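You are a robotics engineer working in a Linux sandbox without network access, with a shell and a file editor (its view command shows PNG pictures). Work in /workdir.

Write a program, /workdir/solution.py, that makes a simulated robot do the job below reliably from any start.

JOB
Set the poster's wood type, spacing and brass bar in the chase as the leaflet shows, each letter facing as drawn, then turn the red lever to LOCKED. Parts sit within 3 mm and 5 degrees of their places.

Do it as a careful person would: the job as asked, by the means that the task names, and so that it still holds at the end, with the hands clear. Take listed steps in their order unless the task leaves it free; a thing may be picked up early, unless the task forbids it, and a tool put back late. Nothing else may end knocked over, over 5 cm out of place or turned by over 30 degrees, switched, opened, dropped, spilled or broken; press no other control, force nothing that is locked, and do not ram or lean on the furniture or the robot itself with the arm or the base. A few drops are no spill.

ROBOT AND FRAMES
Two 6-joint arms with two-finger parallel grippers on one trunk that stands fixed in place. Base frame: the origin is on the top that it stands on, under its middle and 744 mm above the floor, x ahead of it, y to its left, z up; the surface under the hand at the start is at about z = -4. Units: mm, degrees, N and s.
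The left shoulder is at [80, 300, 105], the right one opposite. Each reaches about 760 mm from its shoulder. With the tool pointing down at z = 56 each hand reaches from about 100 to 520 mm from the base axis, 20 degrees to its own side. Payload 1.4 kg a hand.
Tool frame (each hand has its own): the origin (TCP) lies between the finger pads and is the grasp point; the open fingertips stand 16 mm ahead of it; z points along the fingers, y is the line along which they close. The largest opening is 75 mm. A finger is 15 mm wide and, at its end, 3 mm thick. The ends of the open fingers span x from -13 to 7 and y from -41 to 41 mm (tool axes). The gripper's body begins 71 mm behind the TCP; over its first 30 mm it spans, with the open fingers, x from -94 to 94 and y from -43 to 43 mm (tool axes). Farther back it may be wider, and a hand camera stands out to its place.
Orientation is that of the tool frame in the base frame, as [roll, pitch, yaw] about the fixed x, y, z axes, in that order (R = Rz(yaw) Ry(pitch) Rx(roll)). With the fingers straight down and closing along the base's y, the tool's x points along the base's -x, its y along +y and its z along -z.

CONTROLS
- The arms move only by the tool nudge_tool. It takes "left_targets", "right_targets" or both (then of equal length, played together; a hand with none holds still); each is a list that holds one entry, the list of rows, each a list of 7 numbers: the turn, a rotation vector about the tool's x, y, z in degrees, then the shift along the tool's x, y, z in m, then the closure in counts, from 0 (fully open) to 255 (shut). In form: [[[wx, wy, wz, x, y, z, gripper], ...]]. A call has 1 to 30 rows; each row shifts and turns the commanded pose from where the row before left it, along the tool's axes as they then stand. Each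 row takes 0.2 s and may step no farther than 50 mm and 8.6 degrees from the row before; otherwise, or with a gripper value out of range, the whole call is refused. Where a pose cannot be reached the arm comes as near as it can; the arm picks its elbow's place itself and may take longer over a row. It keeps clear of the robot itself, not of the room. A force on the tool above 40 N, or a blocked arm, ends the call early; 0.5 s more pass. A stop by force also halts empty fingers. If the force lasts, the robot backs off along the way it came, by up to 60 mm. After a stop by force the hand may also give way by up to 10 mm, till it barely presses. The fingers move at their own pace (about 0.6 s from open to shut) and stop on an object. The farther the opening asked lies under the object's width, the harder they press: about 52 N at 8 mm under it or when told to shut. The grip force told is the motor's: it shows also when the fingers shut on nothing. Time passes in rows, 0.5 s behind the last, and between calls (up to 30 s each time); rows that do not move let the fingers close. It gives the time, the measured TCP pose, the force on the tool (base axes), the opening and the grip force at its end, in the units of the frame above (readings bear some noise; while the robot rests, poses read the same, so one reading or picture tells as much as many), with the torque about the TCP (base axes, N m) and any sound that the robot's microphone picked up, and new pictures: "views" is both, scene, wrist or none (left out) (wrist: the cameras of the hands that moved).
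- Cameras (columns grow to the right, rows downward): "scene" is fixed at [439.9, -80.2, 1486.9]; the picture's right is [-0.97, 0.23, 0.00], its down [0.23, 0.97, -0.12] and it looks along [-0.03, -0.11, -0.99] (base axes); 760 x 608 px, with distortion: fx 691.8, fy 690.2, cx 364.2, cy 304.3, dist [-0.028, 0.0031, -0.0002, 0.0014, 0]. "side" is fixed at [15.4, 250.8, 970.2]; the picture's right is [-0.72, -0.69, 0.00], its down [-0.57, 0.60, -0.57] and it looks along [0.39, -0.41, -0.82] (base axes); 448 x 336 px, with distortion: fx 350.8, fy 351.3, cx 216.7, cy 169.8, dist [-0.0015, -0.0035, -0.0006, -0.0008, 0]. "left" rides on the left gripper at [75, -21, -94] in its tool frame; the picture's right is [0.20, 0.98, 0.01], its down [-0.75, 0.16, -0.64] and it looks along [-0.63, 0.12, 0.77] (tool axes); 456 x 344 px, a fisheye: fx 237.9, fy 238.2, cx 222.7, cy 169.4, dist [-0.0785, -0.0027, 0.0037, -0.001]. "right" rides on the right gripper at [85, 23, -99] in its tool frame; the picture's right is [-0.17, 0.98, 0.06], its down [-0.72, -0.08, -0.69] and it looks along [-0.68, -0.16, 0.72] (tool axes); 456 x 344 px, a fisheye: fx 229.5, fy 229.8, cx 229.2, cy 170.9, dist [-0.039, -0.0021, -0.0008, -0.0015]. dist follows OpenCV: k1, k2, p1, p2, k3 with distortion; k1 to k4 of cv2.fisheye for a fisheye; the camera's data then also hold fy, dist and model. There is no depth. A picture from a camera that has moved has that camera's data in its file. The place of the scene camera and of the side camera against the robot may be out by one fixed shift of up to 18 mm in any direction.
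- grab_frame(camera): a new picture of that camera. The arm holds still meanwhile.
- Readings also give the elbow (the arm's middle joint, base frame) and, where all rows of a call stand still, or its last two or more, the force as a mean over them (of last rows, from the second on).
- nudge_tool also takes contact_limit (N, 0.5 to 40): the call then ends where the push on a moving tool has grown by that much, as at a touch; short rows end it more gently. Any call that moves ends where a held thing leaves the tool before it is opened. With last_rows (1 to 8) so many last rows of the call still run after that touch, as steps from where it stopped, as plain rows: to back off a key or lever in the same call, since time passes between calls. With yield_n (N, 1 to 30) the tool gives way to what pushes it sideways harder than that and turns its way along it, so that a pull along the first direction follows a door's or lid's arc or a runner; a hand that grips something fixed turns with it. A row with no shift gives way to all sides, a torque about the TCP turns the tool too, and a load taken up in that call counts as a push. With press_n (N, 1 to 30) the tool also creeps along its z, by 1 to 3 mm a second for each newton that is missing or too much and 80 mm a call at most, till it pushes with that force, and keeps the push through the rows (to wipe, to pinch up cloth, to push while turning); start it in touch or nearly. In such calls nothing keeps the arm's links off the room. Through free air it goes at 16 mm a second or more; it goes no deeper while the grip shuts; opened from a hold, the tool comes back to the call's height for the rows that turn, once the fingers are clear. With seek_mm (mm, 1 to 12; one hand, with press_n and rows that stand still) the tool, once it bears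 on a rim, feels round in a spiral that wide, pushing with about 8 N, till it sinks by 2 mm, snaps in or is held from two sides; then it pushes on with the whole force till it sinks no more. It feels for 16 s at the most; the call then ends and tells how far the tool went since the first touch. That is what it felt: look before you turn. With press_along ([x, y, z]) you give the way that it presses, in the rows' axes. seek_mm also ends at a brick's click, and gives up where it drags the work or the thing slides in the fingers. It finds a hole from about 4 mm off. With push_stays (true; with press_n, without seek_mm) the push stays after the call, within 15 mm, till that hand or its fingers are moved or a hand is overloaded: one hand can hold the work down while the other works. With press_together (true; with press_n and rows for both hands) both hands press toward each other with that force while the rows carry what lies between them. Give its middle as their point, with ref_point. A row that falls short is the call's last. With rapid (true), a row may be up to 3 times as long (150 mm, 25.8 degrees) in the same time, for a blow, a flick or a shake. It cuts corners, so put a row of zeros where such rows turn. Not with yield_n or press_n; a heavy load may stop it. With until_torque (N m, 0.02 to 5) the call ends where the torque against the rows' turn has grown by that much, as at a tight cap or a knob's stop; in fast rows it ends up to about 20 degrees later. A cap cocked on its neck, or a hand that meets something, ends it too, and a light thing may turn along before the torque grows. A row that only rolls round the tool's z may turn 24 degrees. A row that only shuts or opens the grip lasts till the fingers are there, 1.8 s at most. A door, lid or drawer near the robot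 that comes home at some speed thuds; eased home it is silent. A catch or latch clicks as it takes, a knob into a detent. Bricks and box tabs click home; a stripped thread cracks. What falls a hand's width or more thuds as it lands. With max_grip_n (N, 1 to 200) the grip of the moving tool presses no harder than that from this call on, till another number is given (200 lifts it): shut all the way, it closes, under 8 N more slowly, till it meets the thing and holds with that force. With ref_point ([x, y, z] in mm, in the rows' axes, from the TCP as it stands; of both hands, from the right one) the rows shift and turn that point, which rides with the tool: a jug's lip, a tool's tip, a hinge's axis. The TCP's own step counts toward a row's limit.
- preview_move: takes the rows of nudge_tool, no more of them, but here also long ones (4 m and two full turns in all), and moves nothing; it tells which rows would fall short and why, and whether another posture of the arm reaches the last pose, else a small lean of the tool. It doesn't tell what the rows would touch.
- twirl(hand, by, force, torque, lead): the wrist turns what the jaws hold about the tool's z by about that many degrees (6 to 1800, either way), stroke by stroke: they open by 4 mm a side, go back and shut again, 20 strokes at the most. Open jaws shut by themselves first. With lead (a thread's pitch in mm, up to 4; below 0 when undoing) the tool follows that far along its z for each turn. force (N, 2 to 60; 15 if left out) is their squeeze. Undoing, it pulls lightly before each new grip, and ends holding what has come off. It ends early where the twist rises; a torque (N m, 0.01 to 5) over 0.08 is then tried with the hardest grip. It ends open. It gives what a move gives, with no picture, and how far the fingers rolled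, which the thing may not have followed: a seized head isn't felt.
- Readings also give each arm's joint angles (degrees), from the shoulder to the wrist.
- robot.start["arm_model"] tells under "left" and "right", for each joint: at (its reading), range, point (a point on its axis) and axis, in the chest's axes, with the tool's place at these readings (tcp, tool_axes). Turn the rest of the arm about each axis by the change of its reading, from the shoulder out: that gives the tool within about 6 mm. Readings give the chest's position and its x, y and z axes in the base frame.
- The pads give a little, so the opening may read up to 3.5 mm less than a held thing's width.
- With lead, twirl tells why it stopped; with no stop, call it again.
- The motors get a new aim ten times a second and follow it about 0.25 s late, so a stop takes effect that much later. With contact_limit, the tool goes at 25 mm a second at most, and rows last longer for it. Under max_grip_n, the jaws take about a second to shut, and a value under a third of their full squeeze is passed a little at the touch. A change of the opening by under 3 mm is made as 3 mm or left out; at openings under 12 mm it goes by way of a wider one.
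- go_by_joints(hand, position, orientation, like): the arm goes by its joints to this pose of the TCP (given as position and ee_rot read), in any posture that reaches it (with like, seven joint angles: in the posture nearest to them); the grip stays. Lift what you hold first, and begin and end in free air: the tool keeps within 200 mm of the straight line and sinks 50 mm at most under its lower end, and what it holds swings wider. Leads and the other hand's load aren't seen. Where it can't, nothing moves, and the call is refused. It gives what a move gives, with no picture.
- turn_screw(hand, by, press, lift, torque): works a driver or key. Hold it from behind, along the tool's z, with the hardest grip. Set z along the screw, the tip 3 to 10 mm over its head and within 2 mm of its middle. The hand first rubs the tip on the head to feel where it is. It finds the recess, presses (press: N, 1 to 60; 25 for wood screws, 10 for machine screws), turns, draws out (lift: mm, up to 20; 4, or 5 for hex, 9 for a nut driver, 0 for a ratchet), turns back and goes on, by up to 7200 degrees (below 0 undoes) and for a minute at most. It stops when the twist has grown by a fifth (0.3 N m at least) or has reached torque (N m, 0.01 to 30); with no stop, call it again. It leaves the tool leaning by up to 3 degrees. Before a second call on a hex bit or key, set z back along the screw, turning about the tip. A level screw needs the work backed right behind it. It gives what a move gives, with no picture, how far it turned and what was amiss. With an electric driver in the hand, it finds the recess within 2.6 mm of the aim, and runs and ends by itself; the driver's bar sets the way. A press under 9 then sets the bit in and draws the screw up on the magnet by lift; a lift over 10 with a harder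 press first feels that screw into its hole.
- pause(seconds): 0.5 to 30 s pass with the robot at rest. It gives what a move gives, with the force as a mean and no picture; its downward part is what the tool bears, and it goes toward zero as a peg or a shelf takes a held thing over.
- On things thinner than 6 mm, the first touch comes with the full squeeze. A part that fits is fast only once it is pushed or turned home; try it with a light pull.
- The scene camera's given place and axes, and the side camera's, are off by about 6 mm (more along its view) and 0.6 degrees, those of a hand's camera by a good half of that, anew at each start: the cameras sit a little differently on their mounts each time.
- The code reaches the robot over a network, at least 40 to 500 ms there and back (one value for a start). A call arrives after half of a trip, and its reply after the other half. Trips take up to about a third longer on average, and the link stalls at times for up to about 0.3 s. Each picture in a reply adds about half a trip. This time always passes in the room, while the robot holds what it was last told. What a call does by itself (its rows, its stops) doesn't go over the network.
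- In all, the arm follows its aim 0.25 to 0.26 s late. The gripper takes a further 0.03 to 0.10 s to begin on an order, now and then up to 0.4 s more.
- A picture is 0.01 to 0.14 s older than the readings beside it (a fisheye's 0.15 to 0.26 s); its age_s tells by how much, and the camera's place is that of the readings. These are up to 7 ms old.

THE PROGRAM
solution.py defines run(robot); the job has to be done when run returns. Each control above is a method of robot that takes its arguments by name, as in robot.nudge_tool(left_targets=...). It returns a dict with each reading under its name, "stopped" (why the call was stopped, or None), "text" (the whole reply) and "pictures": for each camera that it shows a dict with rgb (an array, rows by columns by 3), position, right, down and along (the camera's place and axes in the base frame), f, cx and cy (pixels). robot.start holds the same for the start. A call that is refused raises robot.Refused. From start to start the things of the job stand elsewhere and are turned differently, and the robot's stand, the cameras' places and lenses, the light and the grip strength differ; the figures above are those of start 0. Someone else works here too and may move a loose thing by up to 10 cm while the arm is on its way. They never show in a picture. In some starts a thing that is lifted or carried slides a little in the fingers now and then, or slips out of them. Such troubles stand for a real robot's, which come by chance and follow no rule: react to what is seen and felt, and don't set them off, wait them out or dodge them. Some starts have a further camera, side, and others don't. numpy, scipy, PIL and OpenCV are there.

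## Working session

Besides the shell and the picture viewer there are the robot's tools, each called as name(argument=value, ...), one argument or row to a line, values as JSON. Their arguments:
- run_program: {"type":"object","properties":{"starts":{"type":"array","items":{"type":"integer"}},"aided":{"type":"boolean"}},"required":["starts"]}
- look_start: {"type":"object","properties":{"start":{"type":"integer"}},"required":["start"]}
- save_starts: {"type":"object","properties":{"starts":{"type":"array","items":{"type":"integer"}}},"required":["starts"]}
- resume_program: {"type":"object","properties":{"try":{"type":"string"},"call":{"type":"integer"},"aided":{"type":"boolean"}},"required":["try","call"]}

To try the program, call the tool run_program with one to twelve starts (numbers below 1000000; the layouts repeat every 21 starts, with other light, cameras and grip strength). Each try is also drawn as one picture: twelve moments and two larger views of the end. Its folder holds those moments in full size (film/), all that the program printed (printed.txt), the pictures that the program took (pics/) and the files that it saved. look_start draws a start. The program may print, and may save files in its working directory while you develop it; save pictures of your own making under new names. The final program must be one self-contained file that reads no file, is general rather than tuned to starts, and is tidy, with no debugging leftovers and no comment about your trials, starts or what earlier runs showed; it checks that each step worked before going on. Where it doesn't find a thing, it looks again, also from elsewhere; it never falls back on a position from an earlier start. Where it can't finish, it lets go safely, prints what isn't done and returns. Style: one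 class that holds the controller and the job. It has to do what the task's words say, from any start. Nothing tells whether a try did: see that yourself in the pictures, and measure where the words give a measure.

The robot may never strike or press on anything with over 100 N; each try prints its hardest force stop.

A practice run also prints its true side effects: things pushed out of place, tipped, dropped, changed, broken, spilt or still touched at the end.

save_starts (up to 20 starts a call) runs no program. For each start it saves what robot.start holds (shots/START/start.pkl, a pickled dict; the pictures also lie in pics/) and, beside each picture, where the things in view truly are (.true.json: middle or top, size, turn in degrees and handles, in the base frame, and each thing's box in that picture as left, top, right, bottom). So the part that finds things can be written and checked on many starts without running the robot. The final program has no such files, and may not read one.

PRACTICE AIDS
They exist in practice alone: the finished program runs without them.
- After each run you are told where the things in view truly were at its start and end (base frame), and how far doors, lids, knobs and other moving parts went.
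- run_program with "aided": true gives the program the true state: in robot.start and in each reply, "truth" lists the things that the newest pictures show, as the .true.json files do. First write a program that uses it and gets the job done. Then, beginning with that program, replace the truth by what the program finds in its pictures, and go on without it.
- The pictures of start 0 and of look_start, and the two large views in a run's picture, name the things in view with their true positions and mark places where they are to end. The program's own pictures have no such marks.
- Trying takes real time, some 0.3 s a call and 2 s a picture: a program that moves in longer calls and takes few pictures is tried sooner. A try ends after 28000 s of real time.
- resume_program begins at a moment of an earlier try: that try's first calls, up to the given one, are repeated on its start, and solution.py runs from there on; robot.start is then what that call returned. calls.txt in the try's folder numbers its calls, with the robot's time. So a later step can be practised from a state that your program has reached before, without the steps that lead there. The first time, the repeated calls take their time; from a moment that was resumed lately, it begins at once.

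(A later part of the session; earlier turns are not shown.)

```bash
cd /workdir && wc -l src/*.py && cat src/p0_head.py && cat src/p4_parts.py
```

```text
    98 src/p0_head.py
   199 src/p1_geometry.py
   127 src/p2_edges.py
    28 src/p3_cards.py
   296 src/p4_parts.py
   513 src/p5_class.py
   661 src/p6_job.py
     3 src/p9_tail.py
  1925 total
"""Sets the poster's type, spacing and brass bar in the chase and locks it."""
import contextlib
import functools
import itertools
import re
from types import SimpleNamespace as Record

import cv2
import numpy as np
from numpy.linalg import norm
from scipy.ndimage import gaussian_filter1d, maximum_filter1d
from scipy.optimize import least_squares
from scipy.spatial.transform import Rotation

DEG = np.pi / 180
JOINTS = [0, 1, 3, 4, 5, 6]
WRIST = (-44, 0, -170)
INNER, WALL, WALL_TOP, WALL_FOOT = np.array([109.05, 72.2]), 16.9, 12.85, -1.3
NORMALS = np.array([[1, 0, 0], [0, 1, 0], [-1, 0, 0], [0, -1, 0.0]])
CORNERS = np.array([[1, -1], [1, 1], [-1, 1], [-1, -1.0]])
EDGE_BIAS = 0.17


# The two cards lean back on stands: width, height and dark patches (middle, height, width, tallness).
CARD_LEAN = 30 * DEG
CARDS = [(430, 310, [(a, b, 44, 58) for a in (-155, -52, 52, 155) for b in (133, 222)]
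          + [(-104, 50, 54, 72), (104, 50, 54, 72), (0, 291, 396, 12)]),
         (254, 317, [(0, 143, 208, 279)])]


# Parts: x along the width, y to the top of the letter, z up.
WIDTH = {'P': 25.5, 'R': 28.3, 'I': 14.1, 'N': 31.1, 'T': 27, 'F': 22.7, 'A': 32.6, 'M': 39.7, 'Y': 29.7, '9': 24.1}
SIZE = {**{letter: (width, 40, 22) for letter, width in WIDTH.items()},
        'narrow': (16.6, 40, 14.1), 'wide': (44.9, 40, 14.1), 'reglet': (142.8, 12, 14.1), 'bar': (142.8, 12, 14.1)}
HALF = {kind: np.array(size) / 2 for kind, size in SIZE.items()}
STRIPS = ('reglet', 'bar')
SPACERS = ('narrow', 'wide')
EITHER_WAY = ('I', 'N') + SPACERS + STRIPS
RELIEF = 2.5
CAP = 19
GLYPH = {
    'I': [[(-6.1, -CAP), (-6.1, CAP), (6.1, CAP), (6.1, -CAP)]],
    'T': [[(-12.4, CAP), (12.4, CAP), (12.4, 11.6), (5.6, 11.6), (5.6, -CAP), (-5.6, -CAP), (-5.6, 11.6),
           (-12.4, 11.6)]],
    'F': [[(10.4, -CAP), (-0.6, -CAP), (-0.6, -2.3), (-9.3, -2.3), (-9.3, 5.3), (-0.6, 5.3), (-0.6, 11.6),
           (-10.4, 11.6), (-10.4, CAP), (10.4, CAP)]],
    'R': [[(13.4, CAP), (13.4, -CAP), (2.3, -CAP), (2.3, -2.8), (-2.3, -3.2), (-2.3, -CAP), (-13.2, -CAP), (-13, -4),
           (-9, 0.5), (-13, 5), (-13, 13), (-10, 17.5), (-4, CAP)],
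          [(-2.3, 4.5), (2.3, 4.5), (2.3, 11.7), (-2.3, 11.7)]],
    'P': [[(12, CAP), (12, -CAP), (1, -CAP), (1, -3.5), (-6, -3), (-11.5, 2), (-12, 12), (-9, 17.5), (-3, CAP)],
          [(-2.5, 4), (1, 4), (1, 11.7), (-2.5, 11.7)]],
    'N': [[(-14.7, -CAP), (-14.7, CAP), (-4.7, CAP), (-4.7, 1), (4.5, CAP), (14.7, CAP), (14.7, -CAP), (4.7, -CAP),
           (4.7, -1), (-4.5, -CAP)]],
    'A': [[(-15.4, -CAP), (-9.3, CAP), (9.3, CAP), (15.4, -CAP), (4.2, -CAP), (3.2, -13), (-3.2, -13), (-4.2, -CAP)],
          [(-2.5, -5.7), (2.5, -5.7), (0, 12)]],
    'M': [[(-19, -CAP), (-19, CAP), (-4, CAP), (0, -1), (4, CAP), (19, CAP), (19, -CAP), (10, -CAP), (10, 6),
           (4, -CAP), (-4, -CAP), (-10, 6), (-10, -CAP)]],
    'Y': [[(-14, CAP), (-3, CAP), (0, 8), (3, CAP), (14, CAP), (5.3, -6), (5.3, -CAP), (-5.3, -CAP), (-5.3, -6)]],
    '9': [[(-11, 11), (-8, 17), (0, CAP), (8, 17), (11, 11), (11, 0), (8, -4.5), (-1.5, -4), (-1.5, -11), (1.5, -11),
           (2, -7.5), (11, -7.5), (10.5, -14), (6, -18.3), (-3, -CAP), (-8.5, -17), (-11, -11)],
          [(-1.7, 2.5), (1.7, 2.5), (1.7, 11.5), (-1.7, 11.5)]],
}

FAMILIES = (tuple(GLYPH), STRIPS, SPACERS)

# Colours are relative to the bare table; TONES turns them into lightness, warmth and tint.
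INK = (0.4, 0.38, 0.36)
COLOUR = {**dict.fromkeys(GLYPH, (1.02, 0.85, 0.6)), 'reglet': (0.76, 0.48, 0.37), 'bar': (1.0, 0.79, 0.37)}
GLEAMS, GLARE = (0.65, 0.9, 1.2, 1.9), 1.15
TONES = np.array([[1 / 3, 1 / 3, 1 / 3], [1.5, 0, -1.5], [1, -2, 1]], np.float32).T
FAINT = np.array([0.04, 0.06, 0.08], np.float32)

# The forme from the far wall to the lever; each line from the robot's right to its left.
FORME = [('P', 'R', 'I', 'N', 'T', 'narrow'), ('reglet',), ('F', 'A', 'I', 'R', 'wide'), ('reglet',),
         ('M', 'A', 'Y', 'narrow', '9'), ('bar',)]
SHORT = 11
BED = 5.2
PIVOT, CAM_TOP, LEVER_TOP, LEVER_WIDTH = np.array([-65.2, 0]), 8.2, 18.3, 6.8
OPEN, LOCKED = 120 * DEG, 240 * DEG

# The hand, in the tool's frame (mm). A finger: z, x of its back edge, its thickness.
FINGER = np.array([(15.5, -3, 2.5), (0, -16, 4.6), (-13, -28, 6.8), (-43, -56, 19.5), (-71, -70, 24)])
FINGER_FRONT = 7.3
PALM = np.array([(-94, y, z) for y in range(-44, 45, 11) for z in (-71, -86, -101)])
PAD = np.array([0.5, 0, 10])
WIDEST = 75
SLACK = np.array([0.18, 0.66, 0.5, 0.35, 0.25, 0.13]) * DEG
BAR_WEIGHT = 2.0
STIFFNESS = np.array([80, 80, 80, 40, 10, 10]) * 1000
TILTS = (0, 10, -10, 20, -20, 28, -28, 36, -33)
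PLAY = 0.17 * DEG
FOLDED = np.array([0, 12, 92, 76, 90, 0]) * DEG
STRETCHED = 36 * DEG
BODY_ZONE = 160
HOVER = 42
MAST_LEAN = 15 * DEG


# ------------------------------------------------------- parts in pictures


def make_view(picture, pose, scale, doubt):
    """A picture with its camera's pose; doubt is how far heights in it may be out. No part lies within solids."""
    rgb = picture['rgb'].astype(np.float32)
    grid = np.stack(np.meshgrid(np.arange(rgb.shape[1]), np.arange(rgb.shape[0])), -1)
    rim = (norm(grid - (picture['cx'], picture['cy']), axis=-1) > 0.96 * picture['f']) & (picture['model'] == 'fisheye')
    return Record(lens=picture, pose=pose, scale=scale, doubt=doubt, rgb=rgb, gray=rgb.mean(2), hidden=rim,
                  rays=rays(picture, grid), close=picture['model'] == 'fisheye', solids=[])


def level(view, table):
    """Makes the view's colours relative to the bare table, which is the lighter half of the given pixels."""
    colours = view.rgb[table]
    low, high = np.percentile(colours.sum(1), (55, 90))
    rgb = view.rgb / np.median(colours[(colours.sum(1) >= low) & (colours.sum(1) <= high)], 0)
    small = cv2.resize(rgb, None, fx=0.25, fy=0.25, interpolation=cv2.INTER_AREA)
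    free = cv2.resize(view.hidden.astype(np.float32), small.shape[1::-1], interpolation=cv2.INTER_AREA) == 0
    white = np.ones_like(small)
    for tolerance, dimmest, width in ((0.15, 0.55, 12), (0.09, 0.7, 6), (0.06, 0.8, 4)):
        light, warmth, tint = np.moveaxis(small / white @ TONES, -1, 0)
        bare = free & (np.hypot(warmth, tint) < tolerance) & (light > dimmest) & (light < 2 - dimmest)
        white = (blur(small * bare[..., None], width) + 0.01 * white) / (blur(bare, width)[..., None] + 0.01)
    view.gray, view.image = rgb.mean(2), rgb / cv2.resize(white, rgb.shape[1::-1])
    view.tones = blur(view.image, 0.7) @ TONES


@functools.lru_cache(maxsize=None)
def faces(kind, sides):
    """A part's faces from back to front: labels 1 to 3 by their axis, 4 and 5 for the flank and face of the glyph."""
    low, high = -HALF[kind], HALF[kind] - [0, 0, RELIEF * (kind in GLYPH)]
    body = []
    for axis in np.flatnonzero(sides):
        corners = np.roll(at_height(CORNERS, sides[axis]), axis + 1, axis=1)
        body.append((int(axis) + 1, [dense(np.where(corners > 0, high, low), 12 if kind in STRIPS else 3)]))
    glyph = [(label, [dense(at_height(ring, high[2] + RELIEF * rise), 2) for ring in GLYPH[kind]])
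             for label, rise in ((4, 0), (4, 0.5), (5, 1)) if kind in GLYPH]
    ordered = body + glyph if sides[2] > 0 else glyph + body
    ends = iter(np.cumsum([len(ring) for _, rings in ordered for ring in rings]))
    spans = [(label, [np.s_[end - len(ring):end] for ring, end in zip(rings, ends)]) for label, rings in ordered]
    return np.vstack([ring for _, rings in ordered for ring in rings]), spans


def render(kind, eye, to_pixels, shape, fine):
    """The share of each pixel that each of a part's five kinds of face covers."""
    points, spans = faces(kind, tuple(np.sign(eye) * (np.abs(eye) > HALF[kind])))
    uv = np.round(((np.clip(to_pixels(points), -3000, 3000) + 0.5) * fine - 0.5) * 16).astype(np.int32)
    labels = np.zeros((shape[0] * fine, shape[1] * fine), np.uint8)
    for label, rings in spans:
        cv2.fillPoly(labels, [uv[ring] for ring in rings], label, shift=4)
    labels = cv2.erode(labels, None) if fine > 2 else labels
    return np.stack([cv2.resize(cv2.compare(labels, k, cv2.CMP_EQ), shape[::-1], interpolation=cv2.INTER_AREA)
                     for k in range(1, 6)], -1).astype(np.float32) / 255


def usual_colours(kind, pose, gleam=1):
    light = 0.55 + (gleam - 0.55) * np.abs(pose[2, [0, 1, 2, 2, 2]])
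    return np.minimum(np.array([COLOUR[kind]] * 3 + [INK] * 2) * light[:, None], GLARE).astype(np.float32)


def draw(view, kind, pose, softness):
    """The part as it would look there, in the colours that suit the picture best."""
    T = rescaled(inv(view.pose) @ pose, 1 / view.scale)
    uv = project(view.lens, dense(box_corners((T, HALF[kind])), 4))
    pad = 7 + 4 * softness
    low, high = np.clip([uv.min(0) - pad, uv.max(0) + pad], 0, view.gray.shape[::-1]).astype(int)
    if (high - low).min() < 8:
        return None
    crop = np.s_[low[1]:high[1], low[0]:high[0]]
    seen, free = view.image[crop], ~view.hidden[crop]
    cover = blur(render(kind, inv(T)[:3, 3], lambda P: project(view.lens, apply(T, P)) - low, free.shape, 4), 0.8)
    body = cover.sum(2)
    use = free & (blur(body, 0.7 + softness) > 0.02)
    if (body * free).sum() < 15:
        return None
    outside = ((blur(body, 0.7) < 0.03) & free) + np.float32(1e-6)
    ground = blur(seen * outside[..., None], 2.5) / blur(outside, 2.5)[..., None]
    A, y = cover[use], (seen - (1 - body)[..., None] * ground)[use]
    weight, usual = np.ones((len(A), 1), np.float32), usual_colours(kind, pose)
    for _ in range(2):
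        colours = np.linalg.solve(A.T @ (A * weight) + 0.5 * np.eye(5), A.T @ (y * weight) + 0.5 * usual)
        weight = 1 / (1 + ((A @ colours - y) ** 2).sum(1, keepdims=True) / 0.15 ** 2)
    drawn = cover @ colours.astype(np.float32) + (1 - body)[..., None] * ground
    return Record(T=T, low=low, seen=seen, drawn=drawn, use=use, free=free, cover=cover, body=body, ground=ground,
                  colours=colours, usual=usual)


def fit_part(view, kind, guess, sigma, steps=(2, 1.5, 1, 0.7, 0.7, 0.7)):
    """Refines a part's pose on the picture; sigma is the doubt in the guess, in the part's axes."""
    if kind in SPACERS:
        return fit_metal(view, kind, guess, sigma)
    x, prior, half, pose = np.zeros(6), np.diag(1 / np.square(sigma)), HALF[kind], guess
    for softness in steps:
        d = draw(view, kind, pose, softness)
        if d is None:
            return None
        error = blur((d.drawn - d.seen) * d.free[..., None], softness)[d.use]
        down, right = np.gradient(blur(d.drawn, softness), axis=(0, 1))
        eye = inv(d.T)[:3, 3]
        ray = rays(view.lens, np.argwhere(d.use)[:, ::-1] + d.low) @ d.T[:3, :3] + 1e-9
        a, b = (-half - eye) / ray, (half - eye) / ray
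        depth = np.minimum(np.minimum(a, b).max(1), np.maximum(a, b).min(1))
        flow = pose_jacobian(view.lens, d.T, np.clip(eye + ray * depth[:, None], -half, half))[1]
        J = -(right[d.use][:, :, None] * flow[:, None, 0] + down[d.use][:, :, None] * flow[:, None, 1]).reshape(-1, 6)
        square = (error ** 2).sum(1)
        weight = np.repeat(1 / (np.median(square) + square / 9 + 1e-5), 3) / (4 + 12 * softness ** 2)
        x -= np.linalg.solve(J.T @ (J * weight[:, None]) + prior, J.T @ (weight * error.ravel()) + prior @ x)
        pose = guess @ twist(np.r_[x[:3] * view.scale, x[3:]])
    return rate(view, kind, pose)


def rate(view, kind, pose):
    """How much of the picture the part explains (gain), and what share it leaves unexplained (misfit)."""
    d = draw(view, kind, pose, 0)
    if d is None:
        return None
    lights = np.arange(0.5, 2.4 if kind == 'bar' else 1.7, 0.02)
    lit = np.minimum(d.usual * lights[:, None, None], GLARE if kind == 'bar' else 2)
    best = norm(lit - d.colours, axis=2).argmin(0)
    colours = (0.3 * d.colours + 0.7 * lit[best, range(5)]).astype(np.float32)
    shade = np.clip(d.ground.mean(2, keepdims=True), 0.75, 1.1)
    drawn = d.cover @ colours + (1 - d.body)[..., None] * shade
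    bare, left = ((blur((d.seen - other) * d.free[..., None], 0.8)[d.use] @ TONES) ** 2 for other in (shade, drawn))
    return Record(kind=kind, pose=pose, gain=bare.sum() - 3 * left.sum(), misfit=left.sum() / bare.sum(),
                  hue_misfit=left[:, 1].sum() / bare[:, 1].sum(), shown=(d.body * d.free).sum() / d.body.sum())


def block_edges(kind, eye):
    """Short pieces of the edges of a plain block that the eye sees, each as five points."""
    half, pieces = HALF[kind], []
    for axis, corner in itertools.product(range(3), at_height(CORNERS, 0)):
        middle, count = np.roll(corner, axis + 1) * half, int(np.ceil(half[axis] / 5))
        if (middle * (eye - middle) > 0).any():
            shares = np.linspace(-0.85, 0.85, 5 * count).reshape(count, 5, 1)
            pieces.append(middle + shares * half * np.eye(3)[axis])
    return np.vstack(pieces)


def fit_metal(view, kind, guess, sigma):
    """Metal mirrors, and steel can have the table's own colour, so it is fitted and rated by its sharp edges."""
    pieces = block_edges(kind, (inv(guess) @ view.pose)[:3, 3] / view.scale) * view.scale
    hidden = view.hidden.astype(np.float32)
    random, x, spread, pose = np.random.default_rng(0), np.zeros(6), np.eye(6) / 3, guess
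    for _ in range(3):
        uv = pixels(view, apply(pose, pieces))
        length = norm(uv[:, -1] - uv[:, 0], axis=1)
        across = (uv[:, -1] - uv[:, 0])[:, ::-1] * (1, -1) / length[:, None]
        lines = uv[:, :, None] + across[:, None, None] * np.arange(-60, 61)[:, None] / 4
        profiles, covered = (sum(sample(image, lines[:, k], 1) for k in range(5)) / 5 for image in (view.tones, hidden))
        steps = sum(np.roll(profiles, 4 * k, 1) * weight for k, weight in ((-3, 1 / 3), (-1, -1), (1, 1), (3, -1 / 3)))
        free, strength = maximum_filter1d(covered, 17) == 0, ((steps / FAINT) ** 2).sum(2)
        strength = np.where(free, strength / ((0.15 if view.close else 0.3) + 3 * np.percentile(strength, 30)), 1)
        scores = np.log1p(strength) * length[:, None] / 5
        scores[:, :12] = scores[:, -12:] = 0
        J = np.einsum('ni,nij->nj', across, pose_jacobian(view.lens, inv(view.pose) @ pose, pieces[:, 2])[1]) * sigma
        origin = x
        for _ in range(3):
            tries = random.multivariate_normal(x, spread, 3000)
            places = np.clip(np.round(4 * (tries - origin) @ J.T) + 60, 0, 120).astype(int)
            best = tries[np.argsort((tries ** 2).sum(1) - scores[range(len(pieces)), places].sum(1))[:60]]
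            x, spread = best[:20].mean(0), 1.5 * np.cov(best.T)
        pose = guess @ twist(x * sigma)
    weight = length * free[:, 60]
    missing = weight @ (1 / (1 + strength[:, 59:62].max(1)))
    top, rim = (pixels(view, apply(pose, dense(at_height(CORNERS * share, 1), n) * HALF[kind] * view.scale))[None]
                for share, n in ((0.5, 3), (1, 8)))
    light, warmth, _ = sample(view.tones, top)[0].T
    unlike = ((light < 0.5) | (np.abs(warmth + 0.1) > 0.25)) & (sample(hidden, top, 1)[0] == 0)
    wooden = np.median(sample(view.tones, rim)[..., 1]) > 0.08
    return Record(kind=kind, pose=pose, gain=weight.sum() - 2.5 * missing, misfit=(missing + 1) / (weight.sum() + 1),
                  hue_misfit=unlike.sum() / 6 + 0.6 * wooden, shown=weight.sum() / length.sum())


def grain(image):
    """How clearly an edge runs through each pixel, as a vector at twice its angle."""
    down, right = np.gradient(blur(image, 0.6) - blur(image, 2.5), axis=(0, 1))
    a, b, c = (blur(product.sum(2), 0.6) for product in (right ** 2, down ** 2, right * down))
    return np.dstack([a - b, 2 * c]) / (a + b + 0.06)[..., None]


def guesses(view, spot, reach, kinds):
    """For each kind and way round, the pose on the table that best matches the picture round the spot."""
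    step, found = 1.8 * view.scale, []
    eye = view.pose[:3, 3]
    free = (~view.hidden).astype(np.float32)
    image = blur(view.image - 1, max(0.3, 0.4 * step * view.lens['f'] / norm(eye - spot)))
    for kind in kinds:
        half = HALF[kind] * view.scale
        top = spot[2] + 2 * half[2]
        n = int(norm(half[:2]) / step + 2 * half[2] * min(norm((eye - spot)[:2]) / (eye[2] - spot[2]), 1) / step) + 2
        m = int((reach + half[0] * (kind in STRIPS)) / step)
        grid = spot[:2] + step * np.stack(np.meshgrid(*[np.arange(-n - m, n + m + 1)] * 2), -1)
        uv = pixels(view, at_height(grid, top))
        seen, weight = sample(image, uv), sample(free, uv)
        if kind in SPACERS:
            layers, weight = [grain(seen @ TONES / FAINT)], cv2.erode(weight, None)
        else:
            layers = [seen @ TONES, ((seen @ TONES) ** 2).sum(2)]
        layers = np.dstack(layers + [np.ones_like(weight)]) * weight[..., None]

        def flatten(points):
            way = apply(pose, points * view.scale) - eye
            return (eye[:2] + way[:, :2] * ((top - eye[2]) / way[:, 2:]) - spot[:2]) / step + n

        best = []
        for yaw in range(0, 180 if kind in EITHER_WAY else 360, 4 if kind in STRIPS else 12 if kind in GLYPH else 9):
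            pose = shift(*spot) @ shift(z=half[2]) @ turn(z=yaw * DEG)
            cover = render(kind, apply(inv(pose), eye) / view.scale, flatten, (2 * n + 1,) * 2, 2)
            gains = [cv2.matchTemplate(layers, pattern, cv2.TM_CCORR) for pattern in patterns(kind, pose, cover)]
            _, gain, _, (column, row) = cv2.minMaxLoc(np.max(gains, 0))
            best.append((gain, kind, shift(*(grid[row + n, column + n] - spot[:2])) @ pose))
        peaks = maximum_filter1d([gain for gain, _, _ in best], 5, mode='wrap')
        found += [guess for guess, peak in zip(best, peaks) if guess[0] == peak]
    return sorted(found, key=lambda g: -g[0])


def patterns(kind, pose, cover):
    """What guesses matches with the picture: a spacer's edges, or the colours of another part with its shadow."""
    if kind in SPACERS:
        edges = grain(3 * cover)
        yield np.dstack([edges, -0.35 * norm(edges, axis=2)])
        return
    cover = blur(cover, 0.7)
    body = cover.sum(2)
    for gleam in GLEAMS if kind == 'bar' else (1,):
        drawn = (cover @ (usual_colours(kind, pose, gleam) - 1) - (0.4 * blur(body, 3) * (1 - body))[..., None]) @ TONES
        yield np.dstack([4 * drawn, -body, -2 * (drawn ** 2).sum(2)])


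def has_room(view, kind, pose):
    core = dense(box_corners((pose, HALF[kind] * view.scale - 5))[:4], 12)
    return clearance(at_height(core[:, :2], -1), view.solids) > 0


def identify(view, spot, reach, kinds):
    """The best fitting parts round a spot on the table, best first."""
    rough = list(itertools.islice((g for g in guesses(view, spot, reach, kinds) if has_room(view, *g[1:])), 8))
    rough = [g for g in rough if g[0] > rough[0][0] - 0.3 * abs(rough[0][0]) and (g[0] > 0 or g[1] not in SPACERS)]
    fits = [fit_part(view, kind, pose, (6, 6, view.doubt, 0.01, 0.01, 0.2)) for _, kind, pose in rough]
    return sorted((fit for fit in fits if fit and has_room(view, fit.kind, fit.pose)), key=lambda fit: -fit.gain)


def box_outline(view, box):
    """Mask of the pixels whose rays meet a box, and how far off they meet it."""
    pose, half = box
    depth = np.full(view.gray.shape, np.inf, np.float32)
    uv = pixels(view, dense(box_corners(box)[[0, 1, 2, 3, 0, 4, 5, 6, 7, 4]], 8))
    low, high = np.clip([uv.min(0) - 2, uv.max(0) + 3], 0, depth.shape[::-1]).astype(int)
    crop = np.s_[low[1]:high[1], low[0]:high[0]]
    T = inv(pose) @ view.pose
    ray = view.rays[crop] @ T[:3, :3].T + 1e-9
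    a, b = (-half - T[:3, 3]) / ray, (half - T[:3, 3]) / ray
    near, far = np.minimum(a, b).max(-1), np.maximum(a, b).min(-1)
    depth[crop] = np.where((near < far) & (far > 0), near, np.inf)
    return np.isfinite(depth), depth


def screened(view, others, own=None):
    """The view with other things hidden, except where they lie behind the box own."""
    mine = np.inf if own is None else box_outline(view, own)[1]
    covered = np.zeros_like(view.hidden)
    for box in others:
        covered |= box_outline(view, box)[1] < mine
    return Record(**{**vars(view), 'hidden': view.hidden | grow(covered, 1)})


def plausible(fit):
    return fit is not None and fit.shown > 0.3 and fit.misfit < 0.3 and fit.hue_misfit < 0.5


def find_parts(view, region, floor):
    """The parts that lie on the plane z = floor within a region of the picture."""
    light, warmth, _ = np.moveaxis(blur(view.tones, 2), -1, 0)
    zoom = min(view.pose[2, 3] / view.lens['f'] / 1.8, 1)
    edges = norm(grain(cv2.resize(view.tones / FAINT, None, fx=zoom, fy=zoom, interpolation=cv2.INTER_AREA)), axis=2)
    edges = cv2.resize(edges, light.shape[::-1]) * ~grow(view.hidden | (warmth > 0.2) | (light < 0.5), 3 / zoom)
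    parts = []
    for strength, kinds, tries in ((warmth / 0.12, (*GLYPH, *STRIPS), 40), (blur(edges, 5 / zoom) / 0.35, SPACERS, 15)):
        strength = strength * (region & ~grow(view.hidden, 3))
        for _ in range(tries):
            _, peak, _, seed = cv2.minMaxLoc(strength)
            if peak < 1:
                break
            spot = on_plane(view, seed, floor + 12)
            strength[grow(box_outline(view, (shift(*spot), 12 + 8 * (kinds == SPACERS)))[0], 1)] = 0
            fits = identify(view, at_height(spot[:2], floor), 28, kinds)
            if DEBUG: DEBUG.append((seed, peak, fits, kinds))
            if fits and plausible(fits[0]) and (fits[0].shown > 0.72 or kinds != SPACERS):
                fits[0].rivals = {fit.kind for fit in fits if fit.gain > 0.8 * fits[0].gain}
                parts.append(fits[0])
                view = screened(view, [(fits[0].pose, HALF[fits[0].kind] * view.scale)])
                strength[grow(view.hidden, 3)] = 0
    return parts
```

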